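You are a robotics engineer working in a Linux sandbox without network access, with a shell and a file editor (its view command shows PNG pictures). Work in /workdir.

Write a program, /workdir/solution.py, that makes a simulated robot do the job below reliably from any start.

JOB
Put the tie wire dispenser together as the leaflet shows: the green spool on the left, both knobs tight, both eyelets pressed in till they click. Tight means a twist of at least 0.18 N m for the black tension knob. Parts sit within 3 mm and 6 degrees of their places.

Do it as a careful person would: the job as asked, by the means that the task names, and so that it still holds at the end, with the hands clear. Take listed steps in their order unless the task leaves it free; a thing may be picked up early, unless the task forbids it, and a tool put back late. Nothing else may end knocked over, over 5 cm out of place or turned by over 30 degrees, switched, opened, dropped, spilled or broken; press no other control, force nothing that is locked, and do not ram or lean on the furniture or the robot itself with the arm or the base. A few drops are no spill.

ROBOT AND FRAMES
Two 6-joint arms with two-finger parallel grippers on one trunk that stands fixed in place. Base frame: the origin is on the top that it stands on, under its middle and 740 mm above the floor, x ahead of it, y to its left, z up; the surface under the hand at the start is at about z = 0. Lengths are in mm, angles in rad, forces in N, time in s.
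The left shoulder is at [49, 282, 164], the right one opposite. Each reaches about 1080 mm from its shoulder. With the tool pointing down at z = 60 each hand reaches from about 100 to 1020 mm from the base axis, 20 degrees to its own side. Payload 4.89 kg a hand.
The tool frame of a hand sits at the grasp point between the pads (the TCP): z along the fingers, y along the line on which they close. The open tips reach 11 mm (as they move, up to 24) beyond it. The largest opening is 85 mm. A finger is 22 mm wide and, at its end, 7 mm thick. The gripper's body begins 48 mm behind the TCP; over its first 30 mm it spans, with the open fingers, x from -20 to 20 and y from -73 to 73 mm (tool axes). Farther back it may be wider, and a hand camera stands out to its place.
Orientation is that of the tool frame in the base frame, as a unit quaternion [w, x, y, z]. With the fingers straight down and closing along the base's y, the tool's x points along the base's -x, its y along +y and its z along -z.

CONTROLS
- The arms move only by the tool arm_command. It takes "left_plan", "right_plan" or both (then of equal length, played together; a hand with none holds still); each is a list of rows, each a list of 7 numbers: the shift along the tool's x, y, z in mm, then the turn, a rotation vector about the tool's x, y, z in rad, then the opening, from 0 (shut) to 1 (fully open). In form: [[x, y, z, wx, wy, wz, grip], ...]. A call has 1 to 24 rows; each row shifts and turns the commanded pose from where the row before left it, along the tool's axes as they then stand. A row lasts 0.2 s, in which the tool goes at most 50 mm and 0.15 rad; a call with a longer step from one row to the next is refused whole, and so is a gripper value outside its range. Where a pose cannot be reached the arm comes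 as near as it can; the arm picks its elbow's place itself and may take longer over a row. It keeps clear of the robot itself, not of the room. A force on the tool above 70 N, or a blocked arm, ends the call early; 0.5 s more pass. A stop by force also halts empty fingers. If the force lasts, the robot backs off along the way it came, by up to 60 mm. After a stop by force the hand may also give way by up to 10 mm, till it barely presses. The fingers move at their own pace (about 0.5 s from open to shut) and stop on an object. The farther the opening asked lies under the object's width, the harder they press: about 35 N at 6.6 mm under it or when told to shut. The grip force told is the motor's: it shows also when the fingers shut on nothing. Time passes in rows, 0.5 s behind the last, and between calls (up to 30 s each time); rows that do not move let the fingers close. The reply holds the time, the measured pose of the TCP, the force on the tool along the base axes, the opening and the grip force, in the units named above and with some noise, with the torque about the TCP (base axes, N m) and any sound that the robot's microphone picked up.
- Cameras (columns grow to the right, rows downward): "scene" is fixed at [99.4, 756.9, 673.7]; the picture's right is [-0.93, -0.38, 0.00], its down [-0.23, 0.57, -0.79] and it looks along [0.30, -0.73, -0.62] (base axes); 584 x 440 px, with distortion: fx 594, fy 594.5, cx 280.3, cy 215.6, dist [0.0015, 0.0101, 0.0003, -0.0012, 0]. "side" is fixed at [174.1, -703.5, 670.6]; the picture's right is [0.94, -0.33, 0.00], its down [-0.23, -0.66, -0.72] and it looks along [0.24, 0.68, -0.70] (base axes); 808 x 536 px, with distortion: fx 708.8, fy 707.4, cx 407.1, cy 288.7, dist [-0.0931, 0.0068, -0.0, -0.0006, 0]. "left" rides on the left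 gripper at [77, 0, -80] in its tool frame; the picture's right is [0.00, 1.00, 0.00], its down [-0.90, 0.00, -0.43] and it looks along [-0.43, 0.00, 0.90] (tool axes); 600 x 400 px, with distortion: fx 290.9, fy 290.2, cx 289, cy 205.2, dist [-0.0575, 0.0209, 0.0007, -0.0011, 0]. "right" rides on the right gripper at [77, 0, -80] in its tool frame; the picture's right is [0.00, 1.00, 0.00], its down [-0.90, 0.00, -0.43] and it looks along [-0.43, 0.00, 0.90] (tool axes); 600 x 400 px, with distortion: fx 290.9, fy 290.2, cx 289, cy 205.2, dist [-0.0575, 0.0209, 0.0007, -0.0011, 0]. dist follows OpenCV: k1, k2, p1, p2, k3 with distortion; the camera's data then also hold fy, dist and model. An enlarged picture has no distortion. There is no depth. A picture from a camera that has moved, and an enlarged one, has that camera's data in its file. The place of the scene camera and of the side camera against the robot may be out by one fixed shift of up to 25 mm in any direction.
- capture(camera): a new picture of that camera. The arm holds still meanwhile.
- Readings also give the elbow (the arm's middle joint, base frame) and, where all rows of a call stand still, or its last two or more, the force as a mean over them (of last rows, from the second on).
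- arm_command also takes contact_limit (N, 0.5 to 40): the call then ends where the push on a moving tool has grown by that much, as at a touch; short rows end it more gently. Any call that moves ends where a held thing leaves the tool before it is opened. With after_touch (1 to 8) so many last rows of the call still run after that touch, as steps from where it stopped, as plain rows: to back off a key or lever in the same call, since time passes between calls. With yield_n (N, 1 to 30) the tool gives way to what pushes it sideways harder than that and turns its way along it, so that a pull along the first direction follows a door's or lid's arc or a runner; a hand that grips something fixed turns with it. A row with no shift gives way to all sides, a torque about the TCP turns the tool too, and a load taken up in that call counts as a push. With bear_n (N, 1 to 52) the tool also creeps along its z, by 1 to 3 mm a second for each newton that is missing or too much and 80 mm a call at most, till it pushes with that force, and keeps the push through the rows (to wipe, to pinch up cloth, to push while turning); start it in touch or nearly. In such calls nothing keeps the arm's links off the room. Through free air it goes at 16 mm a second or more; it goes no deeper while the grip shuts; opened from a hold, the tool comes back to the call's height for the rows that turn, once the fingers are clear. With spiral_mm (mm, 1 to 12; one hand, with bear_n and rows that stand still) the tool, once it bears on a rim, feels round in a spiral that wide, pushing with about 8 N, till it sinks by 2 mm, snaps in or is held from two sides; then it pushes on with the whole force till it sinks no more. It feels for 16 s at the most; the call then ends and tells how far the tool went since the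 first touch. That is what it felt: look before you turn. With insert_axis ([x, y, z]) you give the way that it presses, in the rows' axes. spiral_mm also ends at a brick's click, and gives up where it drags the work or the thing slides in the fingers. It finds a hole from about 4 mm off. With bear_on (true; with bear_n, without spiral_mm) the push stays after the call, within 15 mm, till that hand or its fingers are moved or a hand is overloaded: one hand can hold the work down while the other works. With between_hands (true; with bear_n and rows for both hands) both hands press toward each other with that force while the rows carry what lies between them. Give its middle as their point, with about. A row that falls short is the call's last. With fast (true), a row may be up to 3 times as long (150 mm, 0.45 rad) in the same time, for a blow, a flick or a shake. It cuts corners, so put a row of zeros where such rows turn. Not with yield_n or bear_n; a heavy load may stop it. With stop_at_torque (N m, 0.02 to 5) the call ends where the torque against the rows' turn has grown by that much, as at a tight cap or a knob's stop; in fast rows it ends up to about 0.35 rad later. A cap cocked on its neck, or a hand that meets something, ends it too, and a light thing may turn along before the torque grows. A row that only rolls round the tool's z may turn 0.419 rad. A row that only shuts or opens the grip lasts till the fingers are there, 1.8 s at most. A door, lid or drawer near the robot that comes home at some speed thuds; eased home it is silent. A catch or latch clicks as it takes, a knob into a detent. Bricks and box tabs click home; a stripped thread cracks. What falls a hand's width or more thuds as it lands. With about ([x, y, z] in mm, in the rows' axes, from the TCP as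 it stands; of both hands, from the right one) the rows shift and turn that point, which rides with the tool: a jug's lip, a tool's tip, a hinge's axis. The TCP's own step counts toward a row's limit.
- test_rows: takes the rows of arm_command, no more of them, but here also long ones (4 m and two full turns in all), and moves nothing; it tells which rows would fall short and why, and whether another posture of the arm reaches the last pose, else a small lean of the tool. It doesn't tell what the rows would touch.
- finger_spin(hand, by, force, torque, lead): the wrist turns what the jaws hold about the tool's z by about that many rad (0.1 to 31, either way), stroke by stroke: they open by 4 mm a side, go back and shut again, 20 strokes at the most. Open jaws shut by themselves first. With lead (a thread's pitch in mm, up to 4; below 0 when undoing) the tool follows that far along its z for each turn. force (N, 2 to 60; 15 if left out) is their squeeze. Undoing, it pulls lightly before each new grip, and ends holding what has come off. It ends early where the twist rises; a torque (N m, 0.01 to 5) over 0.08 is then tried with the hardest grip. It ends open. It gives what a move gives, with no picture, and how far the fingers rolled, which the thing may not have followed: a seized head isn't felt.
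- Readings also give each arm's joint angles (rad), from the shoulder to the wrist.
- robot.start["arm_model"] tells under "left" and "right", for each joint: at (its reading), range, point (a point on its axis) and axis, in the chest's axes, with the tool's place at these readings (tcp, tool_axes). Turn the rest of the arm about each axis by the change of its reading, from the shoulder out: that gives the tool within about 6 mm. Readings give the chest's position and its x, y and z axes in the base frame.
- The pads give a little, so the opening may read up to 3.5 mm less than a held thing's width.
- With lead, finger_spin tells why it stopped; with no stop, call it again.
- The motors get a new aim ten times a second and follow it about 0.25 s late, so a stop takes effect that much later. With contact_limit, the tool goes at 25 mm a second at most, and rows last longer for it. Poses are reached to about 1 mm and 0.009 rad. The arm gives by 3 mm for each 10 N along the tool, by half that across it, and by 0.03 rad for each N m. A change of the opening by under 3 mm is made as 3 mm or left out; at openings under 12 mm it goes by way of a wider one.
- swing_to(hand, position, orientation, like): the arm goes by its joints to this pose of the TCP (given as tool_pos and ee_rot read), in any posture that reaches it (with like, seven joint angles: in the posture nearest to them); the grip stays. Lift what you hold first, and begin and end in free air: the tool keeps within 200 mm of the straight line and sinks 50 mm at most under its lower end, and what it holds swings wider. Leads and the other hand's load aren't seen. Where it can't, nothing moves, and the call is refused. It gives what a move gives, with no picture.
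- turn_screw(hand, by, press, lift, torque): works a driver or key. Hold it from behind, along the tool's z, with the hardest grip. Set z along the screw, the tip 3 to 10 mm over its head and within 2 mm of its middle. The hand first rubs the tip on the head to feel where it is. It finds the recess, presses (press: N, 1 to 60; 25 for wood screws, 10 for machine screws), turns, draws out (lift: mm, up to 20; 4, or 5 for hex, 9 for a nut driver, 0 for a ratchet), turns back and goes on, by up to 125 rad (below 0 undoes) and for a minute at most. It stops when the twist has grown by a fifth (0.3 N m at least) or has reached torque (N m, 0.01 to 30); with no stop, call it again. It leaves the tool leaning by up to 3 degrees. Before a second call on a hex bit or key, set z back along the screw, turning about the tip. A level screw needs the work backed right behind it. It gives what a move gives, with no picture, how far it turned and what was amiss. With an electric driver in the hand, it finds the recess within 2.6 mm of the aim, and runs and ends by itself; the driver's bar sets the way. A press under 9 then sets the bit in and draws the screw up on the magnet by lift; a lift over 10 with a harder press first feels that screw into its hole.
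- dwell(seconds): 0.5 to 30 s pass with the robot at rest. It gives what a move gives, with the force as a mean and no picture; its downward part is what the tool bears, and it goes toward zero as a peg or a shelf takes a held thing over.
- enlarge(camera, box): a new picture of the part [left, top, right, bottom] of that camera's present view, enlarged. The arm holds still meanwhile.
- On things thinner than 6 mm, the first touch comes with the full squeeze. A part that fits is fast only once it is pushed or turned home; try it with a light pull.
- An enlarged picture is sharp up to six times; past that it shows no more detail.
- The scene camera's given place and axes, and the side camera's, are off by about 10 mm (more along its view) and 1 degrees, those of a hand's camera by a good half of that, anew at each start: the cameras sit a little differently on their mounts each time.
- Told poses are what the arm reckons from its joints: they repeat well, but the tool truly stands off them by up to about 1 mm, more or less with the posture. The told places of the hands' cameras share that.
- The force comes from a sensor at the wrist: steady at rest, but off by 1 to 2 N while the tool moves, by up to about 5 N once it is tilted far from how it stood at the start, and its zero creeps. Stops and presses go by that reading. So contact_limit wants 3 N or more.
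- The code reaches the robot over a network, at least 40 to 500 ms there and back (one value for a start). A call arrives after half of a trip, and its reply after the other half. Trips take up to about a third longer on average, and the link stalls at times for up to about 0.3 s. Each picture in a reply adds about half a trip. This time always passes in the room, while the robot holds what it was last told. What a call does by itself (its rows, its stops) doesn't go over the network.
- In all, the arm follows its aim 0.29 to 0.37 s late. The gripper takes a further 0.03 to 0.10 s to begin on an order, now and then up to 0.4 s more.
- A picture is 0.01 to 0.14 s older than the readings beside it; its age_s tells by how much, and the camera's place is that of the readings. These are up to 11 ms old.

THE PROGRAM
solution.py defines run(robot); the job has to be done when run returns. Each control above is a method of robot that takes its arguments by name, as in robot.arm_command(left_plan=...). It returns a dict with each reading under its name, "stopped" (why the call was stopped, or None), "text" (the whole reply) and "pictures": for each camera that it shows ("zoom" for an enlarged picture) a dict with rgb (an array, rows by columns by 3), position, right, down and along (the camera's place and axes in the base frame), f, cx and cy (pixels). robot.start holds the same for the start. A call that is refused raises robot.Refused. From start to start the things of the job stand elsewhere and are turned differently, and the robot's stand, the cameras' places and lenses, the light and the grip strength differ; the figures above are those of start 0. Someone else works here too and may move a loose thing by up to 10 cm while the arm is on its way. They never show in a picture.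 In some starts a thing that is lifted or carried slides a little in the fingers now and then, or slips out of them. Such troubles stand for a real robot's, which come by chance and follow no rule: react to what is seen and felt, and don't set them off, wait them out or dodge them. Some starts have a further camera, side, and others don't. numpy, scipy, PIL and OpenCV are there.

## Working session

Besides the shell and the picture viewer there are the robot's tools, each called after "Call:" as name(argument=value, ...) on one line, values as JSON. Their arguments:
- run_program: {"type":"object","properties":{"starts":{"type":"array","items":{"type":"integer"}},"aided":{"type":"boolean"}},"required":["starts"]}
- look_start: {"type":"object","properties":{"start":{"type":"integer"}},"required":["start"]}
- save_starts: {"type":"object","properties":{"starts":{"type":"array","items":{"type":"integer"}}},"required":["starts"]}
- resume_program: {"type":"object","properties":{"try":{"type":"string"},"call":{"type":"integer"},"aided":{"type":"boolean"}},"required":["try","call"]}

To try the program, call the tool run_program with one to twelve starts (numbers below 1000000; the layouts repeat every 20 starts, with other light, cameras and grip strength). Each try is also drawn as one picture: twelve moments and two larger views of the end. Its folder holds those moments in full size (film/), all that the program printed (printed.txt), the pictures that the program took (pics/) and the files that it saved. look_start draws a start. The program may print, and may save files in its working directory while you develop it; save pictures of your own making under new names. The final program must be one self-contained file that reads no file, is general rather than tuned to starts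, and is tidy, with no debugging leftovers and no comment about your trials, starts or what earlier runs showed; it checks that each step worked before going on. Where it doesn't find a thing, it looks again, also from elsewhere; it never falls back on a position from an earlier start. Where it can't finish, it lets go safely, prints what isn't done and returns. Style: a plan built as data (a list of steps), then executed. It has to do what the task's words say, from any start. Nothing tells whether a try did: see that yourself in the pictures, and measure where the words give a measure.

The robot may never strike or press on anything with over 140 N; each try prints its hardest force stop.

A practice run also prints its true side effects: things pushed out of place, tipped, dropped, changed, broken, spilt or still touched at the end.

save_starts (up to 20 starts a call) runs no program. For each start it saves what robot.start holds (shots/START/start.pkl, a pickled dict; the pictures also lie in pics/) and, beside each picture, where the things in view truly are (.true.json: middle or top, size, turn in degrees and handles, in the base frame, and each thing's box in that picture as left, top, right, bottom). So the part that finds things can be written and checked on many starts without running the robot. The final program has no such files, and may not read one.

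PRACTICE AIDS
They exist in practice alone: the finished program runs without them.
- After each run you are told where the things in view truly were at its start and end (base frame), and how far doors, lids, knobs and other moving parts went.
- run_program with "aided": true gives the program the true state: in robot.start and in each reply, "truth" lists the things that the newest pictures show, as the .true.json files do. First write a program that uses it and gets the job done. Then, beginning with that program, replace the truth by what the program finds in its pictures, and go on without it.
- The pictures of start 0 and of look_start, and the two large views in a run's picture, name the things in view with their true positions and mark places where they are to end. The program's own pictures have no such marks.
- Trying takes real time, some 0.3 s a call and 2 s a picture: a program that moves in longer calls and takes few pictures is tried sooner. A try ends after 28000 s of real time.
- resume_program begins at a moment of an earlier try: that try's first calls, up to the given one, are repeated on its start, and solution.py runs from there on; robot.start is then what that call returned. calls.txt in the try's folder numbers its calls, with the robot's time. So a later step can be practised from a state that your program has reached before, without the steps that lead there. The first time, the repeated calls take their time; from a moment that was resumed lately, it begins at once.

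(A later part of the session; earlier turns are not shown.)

```bash
cd /workdir && cat src/30_vision.py src/35_finding.py
```

```text
# ---------------------------------------------------------------------------
# Pictures: edges, colours, and fitting shapes to them
# ---------------------------------------------------------------------------
class View:
    """An enlarged picture of a hand's camera.

    mount corrects the camera's told place, tones are taken against the reference,
    and screens are things known to stand in the way.
    """

    def __init__(self, picture, mount=Pose(), reference=(0, 0, 0), screens=()):
        u, _, vt = np.linalg.svd(np.array([picture[axis] for axis in ("right", "down", "along")]).T)
        self.told = Pose(picture["position"], u @ vt)
        self.camera = self.told @ mount
        self.f, self.middle = picture["f"], np.array([picture["cx"], picture["cy"]])
        self.size = np.array(picture["rgb"].shape[1::-1])
        self.screens = list(screens)
        level = np.log(cv2.GaussianBlur(picture["rgb"].astype(np.float32), (0, 0), 0.9) + 18)
        light = level.mean(2)
        hue = cv2.GaussianBlur(level - light[..., None], (0, 0), 0.9)
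        self.tones = np.dstack([light, 1.6 * (hue[..., 0] - hue[..., 1]), 2.4 * hue[..., 2]])
        self.tones -= np.float32(reference)
        self.edge_maps = lru_cache(4)(self.edge_maps)

    def project(self, points):
        x = self.camera.local(points)
        return self.f * x[..., :2] / np.maximum(x[..., 2:], 1) + self.middle

    def on_level(self, pixels, z):
        """Where the rays through the pixels meet the level z."""
        x = (np.asarray(pixels, float) - self.middle) / self.f
        ray = np.concatenate([x, np.ones_like(x[..., :1])], -1) @ self.camera.R.T
        return self.camera.p + ray * (z - self.camera.p[2]) / np.minimum(ray[..., 2:], -0.05)

    def shows(self, pixels, margin=4):
        return ((pixels > margin) & (pixels < self.size - 1 - margin)).all(-1)

    def grain(self, point):
        """The size of a pixel at that point."""
        return max(self.camera.local(point)[2], 1) / self.f

    def sample(self, image, pixels):
        pixels = pixels.astype(np.float32)
        return cv2.remap(image, pixels[..., 0], pixels[..., 1], cv2.INTER_LINEAR, borderMode=cv2.BORDER_REPLICATE)

    def outline(self, thing):
        """A thing's visible edge points, their pixels and normals, and how many there should be to judge it by."""
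        points, tangents = thing.edges(self.camera.p)
        pixels = self.project(points)
        along = self.project(points + 0.1 * tangents) - pixels
        shown = self.shows(pixels) & (norm(along) > 0.03 / self.grain(thing.pose.p))
        due = max(0.7 * shown.sum(), 30)
        for screen in self.screens:
            shown[shown] = ~screen.hides(points[shown], self.camera.p, 1.0)
        return points[shown], pixels[shown], unit(along[shown])[:, ::-1] * [1, -1], max(shown.sum(), due)

    def trace(self, pixels, normals, reach):
        """Offset and strength of the likeliest edge within reach pixels along each normal."""
        steps = np.arange(-reach - 2, reach + 3)
        track = pixels[:, None] + steps[:, None] * normals[:, None]
        across = normals[:, None, ::-1] * [1, -1]
        profile = np.mean([self.sample(self.tones, track + s * across) for s in (-1.5, 0, 1.5)], axis=0)
        slope = norm(profile[:, 2:] - profile[:, :-2]) / 2
        before, here, after = slope[:, :-2], slope[:, 1:-1], slope[:, 2:]
        offset = steps[2:-2] + 0.5 * (before - after) / np.minimum(before - 2 * here + after, -1e-9)
        peak = (here >= before) & (here > after) & (here > 0.012)
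        merit = peak * np.sqrt(np.minimum(here, 0.15)) * np.exp(-0.5 * (offset / (0.6 * reach)) ** 2)
        best = np.arange(len(pixels)), merit.argmax(1)
        return offset[best], here[best] * (merit[best] > 0)

    def misfit(self, thing, reach):
        """Edge points, their gaps (mm) to the picture's edges, the gaps' gradients, and weights."""
        points, pixels, normals, _ = self.outline(thing)
        if len(points) == 0:
            return points, np.zeros(0), points, np.zeros(0)
        grain = self.grain(points.mean(0))
        offset, strength = self.trace(pixels, normals, int(np.clip(reach / grain, 2, 40)))
        x = self.camera.local(points)
        gradient = np.column_stack([normals, -np.sum(normals * x[:, :2], 1) / x[:, 2]])
        gradient *= grain * self.f / x[:, 2:]
        return points, np.where(strength > 0, offset * grain, 0), gradient, np.minimum(strength / 0.05, 1)

    def match(self, thing):
        """The share, 0 to 1, of a thing's outline that the picture bears out, give or take a millimetre."""
        tolerance = max(0.4, 0.9 * self.grain(thing.pose.p))
        thing = fit(thing, [self], (4 * tolerance,), (1, 1) + (FIXED,) * 4, self.camera.R)
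        _, gap, _, weight = self.misfit(thing, 2 * tolerance)
        return np.sum(np.sqrt(weight) * np.exp(-0.5 * (gap / tolerance) ** 2)) / self.outline(thing)[3]

    def edge_maps(self, shrink):
        """For eight directions, how near each pixel of the shrunk picture lies to such an edge."""
        tones = cv2.resize(self.tones, None, fx=1 / shrink, fy=1 / shrink, interpolation=cv2.INTER_AREA)
        gx, gy = (cv2.Sobel(tones, cv2.CV_32F, dx, 1 - dx) / 8 for dx in (1, 0))
        xx, xy, yy = (gx * gx).sum(2), (gx * gy).sum(2), (gy * gy).sum(2)
        bearing, strength = 0.5 * np.arctan2(2 * xy, xx - yy), np.sqrt(xx + yy)
        grid = np.dstack(np.meshgrid(*map(np.arange, strength.shape[::-1])))
        normal = np.dstack([np.cos(bearing), np.sin(bearing)])
        crest = (strength >= self.sample(strength, grid + normal)) & (strength >= self.sample(strength, grid - normal))
        value = crest * np.clip((strength - 0.008) / 0.04, 0, 1)
        maps = [cv2.dilate((value * np.cos(bearing - k * np.pi / 8) ** 16).astype(np.float32), CROSS) for k in range(8)]
        return np.array([cv2.GaussianBlur(m, (0, 0), 0.8) for m in maps])


CROSS = cv2.getStructuringElement(cv2.MORPH_CROSS, (3, 3))
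FREE, FIXED = 0.0, 1e4
LEVER = 30.0        # mm that a turn of one radian counts as


def robust_step(jacobian, gap, weight, scale, stiffness, strain):
    """A least-squares step that discounts outliers and is drawn toward undoing the strain."""
    step = np.zeros(len(stiffness))
    for _ in range(6):
        w = weight / (1 + ((gap - jacobian @ step) / scale) ** 2)
        step = np.linalg.solve(jacobian.T @ (jacobian * w[:, None]) + np.diag(stiffness + 0.03),
                               jacobian.T @ (w * gap) - stiffness * strain)
    return step


def fit(thing, views, reaches, stiffness=(FREE,) * 6, axes=np.eye(3)):
    """Moves a thing till its outline lies on the pictures' edges, looking within each reach (mm) in turn.

    stiffness ties it to where it was: along, then about, the given axes.
    Several pictures may disagree a little: each is given an offset of its own.
    """
    start, offsets = thing.pose, np.zeros((len(views), 2))
    stiffness = np.concatenate([stiffness, np.full(offsets.size, 4.0 if len(views) > 1 else FIXED)])
    for reach in reaches:
        pose = thing.pose
        found = [view.misfit(thing.moved(pose.shifted(view.camera.R[:, :2] @ offset)), reach)
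                 for view, offset in zip(views, offsets)]
        points, gap, weight = (np.concatenate([f[i] for f in found]) for i in (0, 1, 3))
        gradient = np.concatenate([f[2] @ view.camera.R.T for f, view in zip(found, views)])
        jacobian = np.hstack([gradient @ axes, np.cross(points - pose.p, gradient) @ axes / LEVER,
                              block_diag(*[f[2][:, :2] for f in found])])
        strain = np.concatenate([(pose.p - start.p) @ axes, rotvec(pose.R @ start.R.T) @ axes * LEVER, *offsets])
        step = robust_step(jacobian, gap, weight, max(0.15, reach / 4), stiffness, strain)
        thing = thing.moved(Pose(pose.p + axes @ step[:3], rot(axes @ step[3:6] / LEVER) @ pose.R))
        offsets += step[6:].reshape(-1, 2)
    return thing


def sweep(view, guesses, span, cell, keep):
    """Slides each guess across the picture by up to span (mm), in cells of that size; gives the best few."""
    grain = view.grain(guesses[0].pose.p)
    shrink = max(1.0, round(2 * cell / grain) / 2)
    cells = int(span / grain / shrink) + 1
    maps = np.pad(view.edge_maps(shrink), [(0, 0), (cells, cells), (cells, cells)])
    windows = np.lib.stride_tricks.sliding_window_view(maps, (2 * cells + 1,) * 2, axis=(1, 2))
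    results = []
    for guess in guesses:
        _, pixels, normals, due = view.outline(guess)
        if len(pixels) < 20:
            continue
        u, v = np.minimum((pixels + 0.5) / shrink, np.array(windows.shape[2:0:-1]) - 1).astype(int).T
        direction = np.round(np.arctan2(normals[:, 1], normals[:, 0]) * 8 / np.pi).astype(int) % 8
        votes = windows[direction, v, u].sum(0) / due
        row, column = np.unravel_index(votes.argmax(), votes.shape)
        shift = (np.array([column, row]) - cells) * shrink * view.grain(guess.pose.p)
        results.append((votes.max(), guess.moved(guess.pose.shifted(view.camera.R[:, :2] @ shift))))
    return [thing for _, thing in sorted(results, key=lambda r: -r[0])[:keep]]


def triangulate(guess, views, span, cell):
    """Moves a guess to where the rays meet along which it best fits each picture."""
    normal, moment = np.eye(3) / 200, guess.pose.p / 200
    for view in views:
        for seen in sweep(view, [guess], span, cell, 1):
            ray = unit(seen.pose.p - view.camera.p)
            across = np.eye(3) - np.outer(ray, ray)
            normal, moment = normal + across, moment + across @ seen.pose.p
    return guess.moved(Pose(np.linalg.solve(normal, moment), guess.pose.R))


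def calibrate(foot, views):
    """Fits the foot's place and the camera's mount together; gives both."""
    foot, sightings = foot.moved(Pose([*foot.pose.p[:2], BOARD_TOP], foot.pose.R)), []
    for view in views:
        guesses = [foot.moved(Pose(foot.pose.p + view.camera.z * depth, rot(UP * yaw) @ foot.pose.R))
                   for depth in np.linspace(-18, 18, 7) for yaw in (-0.035, 0, 0.035)]
        fits = [fit(guess, [view], (2.5, 2, 1.5, 1.5, 1, 1), (0, 0, 0, 2, 2, 0))
                for guess in sweep(view, guesses, 25, 1.0, 3)]
        sightings.append(view.camera.inverse() @ max(fits or [foot], key=view.match).pose)
    mount, strain = Pose(), np.zeros(10)
    lever = np.array([1, 1, 1, 80, 1, 1, 1, 200, 200, 200])
    stiffness = np.array([0, 0, 2, 0] + [0.03] * 6)
    for turn, scale in enumerate((20, 4, 1, 0.5, 0.4, 0.3, 0.25, 0.2, 0.15, 0.15)):
        rows = []
        for view, sighting in zip(views, sightings):
            view.camera = view.told @ mount
            seen = view.camera @ sighting if turn < 3 else foot.pose
            points, gap, local, weight = view.misfit(foot.moved(seen), min(4 * scale, 1.5))
            gradient = local @ view.camera.R.T
            gap = gap + np.sum(gradient * (points - foot.pose.world(seen.local(points))), 1)
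            rows.append(np.column_stack([gap, weight, gradient, np.cross(points - foot.pose.p, gradient)[:, 2],
                                         -local, np.cross(local, view.camera.local(points))]))
        rows = np.concatenate(rows)
        step = robust_step(rows[:, 2:] / lever, rows[:, 0], rows[:, 1], scale, stiffness, strain)
        strain += step
        step = step / lever
        foot = foot.moved(Pose(foot.pose.p + step[:3], rot(UP * step[3]) @ foot.pose.R))
        mount = mount @ Pose(step[4:7], rot(step[7:]))
    for view in views:
        view.camera = view.told @ mount
    return foot, mount


# ---------------------------------------------------------------------------
# Finding things in pictures
# ---------------------------------------------------------------------------
# Ranges of lightness, red over green, and blue, against the wood of the board.
COLOURS = {
    "cork": [(-1.6, 0.15, -0.7), (0.2, 0.48, -0.15)],
    "blue": [(-2.0, -1.6, 0.72), (0.6, -0.4, 2.4)],
    "green": [(-2.0, -2.2, 0.2), (0.3, -0.62, 1.1)],
    "black": [(-2.4, -0.42, 0.0), (0.2, 0.03, 0.62)],
    "white": [(-0.75, -0.42, -0.03), (1.2, 0.02, 0.6)],
    "grey": [(-1.6, -0.48, 0.12), (1.0, -0.06, 0.7)],
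    "cloth": [(-1.6, 0.42, -1.1), (0.4, 1.2, -0.3)],
}
CELL = 1.5
GRID = np.dstack(np.meshgrid(np.arange(40, 720, CELL), np.arange(-800, 800, CELL), [22.0])).astype(np.float32)
GOOD_MATCH = 0.6


def coloured(tones, colour):
    low, high = COLOURS[colour]
    return ((tones >= low) & (tones <= high)).all(-1)


def from_above(view):
    """The picture's tones laid out on GRID, and where it shows any."""
    pixels = view.project(GRID)
    return view.sample(view.tones, pixels), view.shows(pixels)


def patches(mask, least_area):
    """The smallest rectangle (middle, sides, yaw) around each large patch of a mask on GRID."""
    mask = cv2.morphologyEx(mask.astype(np.uint8), cv2.MORPH_OPEN, np.ones((7, 7)))
    for contour in cv2.findContours(mask, cv2.RETR_EXTERNAL, cv2.CHAIN_APPROX_SIMPLE)[0]:
        if cv2.contourArea(contour) * CELL ** 2 > least_area:
            middle, sides, degrees = cv2.minAreaRect(GRID[contour[:, 0, 1], contour[:, 0, 0], :2])
            yield middle, np.array(sides), np.radians(degrees)


def find_foot(view):
    """The foot, roughly, as a red oblong of its size; None if the picture shows none."""
    tones, shown = from_above(view)
    redness = tones[..., 1] + 0.4 * tones[..., 2]
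    guesses = []
    for level in np.median(redness[shown]) + np.arange(0.2, 0.7, 0.1):
        for middle, sides, yaw in patches(shown & (redness > level), 15000):
            if norm(np.sort(sides) - [130, 190]) < 35:
                yaw += np.pi / 2 * (sides[0] > sides[1])
                guesses += [Thing(FOOT, Pose([*middle, BOARD_TOP], rot(UP * (yaw + half)))) for half in (0, np.pi)]
    fits = [fit(foot, [view], (5, 4, 3, 2), (0, 0, 0.3, FIXED, FIXED, 0)) for foot in guesses]
    return max((foot for foot in fits if view.match(foot) > 0.4), key=view.match, default=None)


def find_leaflet(views, board):
    """The leaflet on its stand behind the board, as a solid to keep clear of; failing that, all the room there."""
    guesses = [Thing(SHEET, board.pose @ Pose([170, y, -BOARD_TOP], rot(UP * yaw) @ rot(Y_AXIS * SHEET_LEAN)))
               for y in range(-180, 181, 30) for yaw in (-0.06, -0.03, 0, 0.03, 0.06)]
    fits = [fit(sheet, views, (8, 6, 4, 3), (0, 0, 1, FIXED, 1, 0))
            for view in views for sheet in sweep(view, guesses, 20, 3, 3)]
    sheet = max(fits, key=lambda sheet: mean_match(sheet, views), default=None)
    if sheet and mean_match(sheet, views) > 0.7:
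        return Thing(LEAFLET, sheet.pose)
    return Thing(BEHIND_BOARD, guesses[len(guesses) // 2].pose)


def wood_tone(view, foot):
    """The board's tone in this picture, against which colours are judged."""
    spots = np.array([(x, y, 0) for x in range(-150, 131, 20) for y in range(-410, 411, 20) if abs(y) > 110])
    pixels = view.project(foot.pose.world(spots))
    return np.median(view.sample(view.tones, pixels[view.shows(pixels)][None])[0], axis=0)


def find_heaps(view, foot):
    """Boxes around the heaps of cloth that the picture shows."""
    tones, shown = from_above(view)
    shown &= foot.shape.distance(foot.pose.local(GRID)) > 30
    return [Thing(Shape(boxes=[(-x, x, -y, y, 0, 45), (25 - x, x - 25, 25 - y, y - 25, 0, 130)], spacing=20),
                  Pose([*middle, 0], rot(UP * yaw)))
            for middle, sides, yaw in patches(shown & coloured(tones, "cloth"), 8000) for x, y in [sides / 2]]


def on_grid(view, points):
    """The cells of GRID at which the points show."""
    eye = view.camera.p
    crossings = eye + (points - eye) * (GRID[0, 0, 2] - eye[2]) / np.minimum(points[:, 2:] - eye[2], -1)
    return np.round((crossings - GRID[0, 0])[:, :2] / CELL).astype(np.int32)


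def near_edges(things, view, width):
    """Where on GRID the things' edges show."""
    mask = np.zeros(GRID.shape[:2], np.uint8)
    for thing in things:
        points, tangents = thing.edges(view.camera.p)
        ends = np.stack([on_grid(view, points + s * tangents) for s in (-8, 8)], 1)
        cv2.polylines(mask, list(ends), False, 1, int(width / CELL))
    return mask > 0


def round_leads(kind, view, board):
    """Places where a patch of a round part's colour and size stands out from board or table, each with its merit."""
    def share(mask, widths):
        return cv2.blur((mask & shown).astype(np.float32), (int(widths * kind.width / CELL) | 1,) * 2)

    tones, shown = from_above(view)
    corners = board.pose.world([(*BOARD.boxes[0, :2][[0, 1], ends], 0) for ends in ((0, 0), (0, 1), (1, 1), (1, 0))])
    on_board = cv2.fillConvexPoly(np.zeros(shown.shape, np.uint8), on_grid(view, corners), 1) > 0
    wood, table = (np.median(tones[shown & where], axis=0) if (shown & where).any() else 0
                   for where in (on_board, ~on_board & coloured(tones, "grey")))
    levels = np.clip((tones - np.where(on_board[..., None], wood, table)) * 60 + 128, 0, 255).astype(np.uint8)
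    contrast = (levels.astype(np.float32) - cv2.medianBlur(levels, 2 * int(1.3 * kind.width) + 1)) / 60
    mask = coloured(tones, kind.colour)
    dark = coloured(tones, "black") & (norm(contrast) > 0.2) & (on_board | (contrast[..., 0] < 0))
    if kind.colour == "white":
        mask &= contrast[..., 0] > 0.12
    elif kind.colour == "cork":
        mask &= board.shape.distance(board.pose.local(GRID + [0, 0, 2])) > 2.1
    elif kind is KNOB:
        mask = dark
    elif kind.shape is SPOOL:
        mask = dark | coloured(tones, "green")
    merit = share(mask, 0.8) - 1.5 * share(mask, 2.0)
    if kind.shape is SPOOL:
        greenness = np.minimum(3 * share(coloured(tones, "green"), 1.5), 0.2)
        merit = share(mask, 1.0) - share(mask, 2.4) + (greenness if kind is GREEN_SPOOL else -greenness)
    merit = cv2.GaussianBlur(merit, (0, 0), 2)
    peaks = (merit > 0.12) & (merit == cv2.dilate(merit, np.ones((int(1.2 * kind.width / CELL) | 1,) * 2)))
    return [(m, part_at(kind, Pose(p))) for m, p in zip(merit[peaks], GRID[peaks])]


def bar_leads(view, fixtures):
    """Places and bearings of long straight edges beside something grey, each with its merit."""
    tones, shown = from_above(view)
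    unknown = cv2.erode(shown.astype(np.uint8), np.ones((5, 5))).astype(bool) & ~near_edges(fixtures, view, 7)
    grey = cv2.dilate(coloured(tones, "grey").astype(np.uint8), np.ones((5, 5))) > 0
    leads = []
    for channel in (0, 2):
        levels = np.clip(tones[..., channel] * 130 + 140, 0, 255).astype(np.uint8)
        segments = cv2.createLineSegmentDetector().detect(levels)[0]
        for a, b in [] if segments is None else segments.reshape(-1, 2, 2):
            if 40 < norm(b - a) * CELL < 190:
                column, row = np.clip(line(a, b, 2)[0], 0, np.array(grey.shape[::-1]) - 1).astype(int).T
                share = np.mean((unknown & grey)[row, column])
                if share > 0.6:
                    axes = rot(UP * np.arctan2(a[0] - b[0], b[1] - a[1]))
                    leads.append((share * norm(b - a) * CELL / 170,
                                  part_at(BRIDGE, Pose(GRID[row, column].mean(0), axes))))
    return leads


def attitudes(lead, view):
    """The ways in which a part might lie where a lead shows."""
    kind, pixel = lead.kind, view.project(lead.pose.p)
    if kind is BRIDGE:
        bearing = np.arctan2(-lead.pose.R[0, 1], lead.pose.R[1, 1])
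        rolls = [0, 180] + [s * r for s in (-1, 1) for r in (25, 45, 57, 68, 80, 92, 110)]
        return [lead.moved(Pose(view.on_level(pixel, 20 + 45 * max(np.cos(roll), 0)),
                                rot(UP * (bearing + yaw)) @ rot(X_AXIS * pitch) @ rot(Y_AXIS * roll)))
                for roll in np.radians(rolls) for pitch in (-0.14, 0, 0.14) for yaw in (-0.03, 0, 0.03)]
    count = 110 if kind.reversible else 220
    z = np.linspace(1, 0 if kind.reversible else -1, count)
    bearing = np.arange(count) * np.pi * (3 - 5 ** 0.5)
    axes = np.column_stack([np.sqrt(1 - z * z) * np.cos(bearing), np.sqrt(1 - z * z) * np.sin(bearing), z])
    return [lead.moved(Pose(lead.pose.p, turn_onto(UP, axis))) for axis in axes]


def colour_agrees(part, view):
    """Whether enough of the part's surface shows to tell that it has its colour."""
    kind, eye = part.kind, view.camera.p
    if kind is BRIDGE:
        skin = [line([x, -80, z], [x, 80, z], 5)[0] for x, z in ((11, 0), (-11, 0), (8, 4), (-8, -4))]
    elif kind.shape is SPOOL:
        skin = [circle(0, 0, z, 26.4, 36)[0] for z in (-12, 0, 12)]
    else:
        skin = [circle(0, 0, s * kind.height / 2, 0.38 * kind.width, 24)[0] for s in (-1, 1)]
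        skin += [circle(0, 0, 0, kind.width / 2, 24)[0]]
    points = part.pose.world(np.concatenate(skin))
    for screen, grow in [(part, -0.15)] + [(screen, 1.0) for screen in view.screens]:
        points = points[~screen.hides(points, eye, grow)]
    pixels = view.project(points)
    pixels = pixels[view.shows(pixels)]
    if len(pixels) < 8 or kind.shape is SPOOL and abs(part.pose.z @ unit(eye - part.pose.p)) > 0.982:
        return False
    tones = view.sample(view.tones, pixels[None])[0]
    if kind is BARE_SPOOL:
        return np.mean(coloured(tones, GREEN_SPOOL.colour)) < 0.05
    return np.mean(coloured(tones, kind.colour)) > 0.35


def mean_match(thing, views):
    return np.mean([view.match(thing) for view in views])


def fineness(kind):
    """The size of a sweep's cells for this kind, and the reaches of the fit that follows."""
    cell = 1.6 if kind is BRIDGE else kind.shape.radius / 22
    return cell, np.array([3, 2, 1.5, 1, 1, 0.7, 0.7]) * np.clip(cell, 0.7, 1.3)


def recognise(guesses, views, span):
    """The part as it best fits the views, starting from the guesses; None if they don't bear it out.

    A part that may as well be standing upright is taken to be so.
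    """
    def merit(part):
        sunk = -min(part.points[:, 2].min(), *(screen.distance(part.points, 0).min() for screen in views[0].screens))
        return mean_match(part, views) - 0.02 * max(sunk - 9, 0)

    kind = guesses[0].kind
    cell, reaches = fineness(kind)
    sightings = [fit(guess, [view], reaches[:5]) for view in views for guess in sweep(view, guesses, span, cell, 7)]
    fits = [fit(triangulate(sighting, views, 15, cell), views, reaches[1:]) for sighting in sightings]
    if not fits:
        return None
    best = max(fits, key=merit)
    if kind.reversible and best.pose.z[2] < 0:
        best = best.moved(best.pose @ Pose(R=rot(X_AXIS * np.pi)))
    if best.pose.z[2] > 0.85:
        level = turn_onto(best.pose.z, UP) @ best.pose.R
        top = best.pose.world([0, 0, kind.height / 2])
        upright = fit(best.moved(Pose(top - UP * kind.height / 2, level)), views, reaches, (0, 0, 0, FIXED, FIXED, 0))
        if merit(upright) > merit(best) - (0.09 if len(views) == 1 else 0.03):
            best = upright
    if min(view.match(best) for view in views) > GOOD_MATCH - 0.08 and merit(best) > GOOD_MATCH:
        return best if any(colour_agrees(best, view) for view in views) else None
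    return None


def refit(thing, view, span, stiffness, axes=np.eye(3)):
    """A thing whose place is known to within span, as it best fits the view."""
    cell, reaches = fineness(thing.kind or BRIDGE)
    starts = [thing]
    for seen in sweep(view, [thing], span, min(cell, 0.8), 1):
        ray, free = seen.pose.p - view.camera.p, 1 / (np.array(stiffness[:3]) + 0.3)
        weights = axes @ np.diag(1 / free) @ axes.T
        starts.append(thing.moved(seen.pose.shifted(ray * ((thing.pose.p - seen.pose.p) @ weights @ ray) / (ray @ weights @ ray))))
    return max((fit(start, [view], reaches[1:], stiffness, axes) for start in starts), key=view.match)


def fit_held(part, view):
    """A part in the fingers, which may have slid or swung between them; None if the view doesn't bear it out."""
    tool, pivot = view.tool, Pose(view.tool.world([0, 0, 15]), view.tool.R)
    guesses = [part.moved(pivot @ Pose(R=rot(Y_AXIS * swing)) @ pivot.inverse() @ part.pose)
               for swing in (0, -0.1, 0.1, -0.25, 0.25, -0.45, 0.45)]
    fits = [refit(guess, view, 8, (0.3, 1, 0.5, 10, 0.5, 10), tool.R) for guess in guesses]
    best = max(fits, key=lambda seen: view.match(seen) - 0.25 * seen.pose.gap(part.pose)[1])
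    return best if view.match(best) > 0.45 else None


def come_to_rest(part, supports, eye):
    """The part moved along the line of sight onto what bears it, if that takes no more than 3 mm."""
    gap = min(support.distance(part.points).min() for support in supports) - 0.2
    ray = part.pose.p - eye
    return part.moved(part.pose.shifted(ray * gap / -ray[2])) if abs(gap) < 3 else part
```

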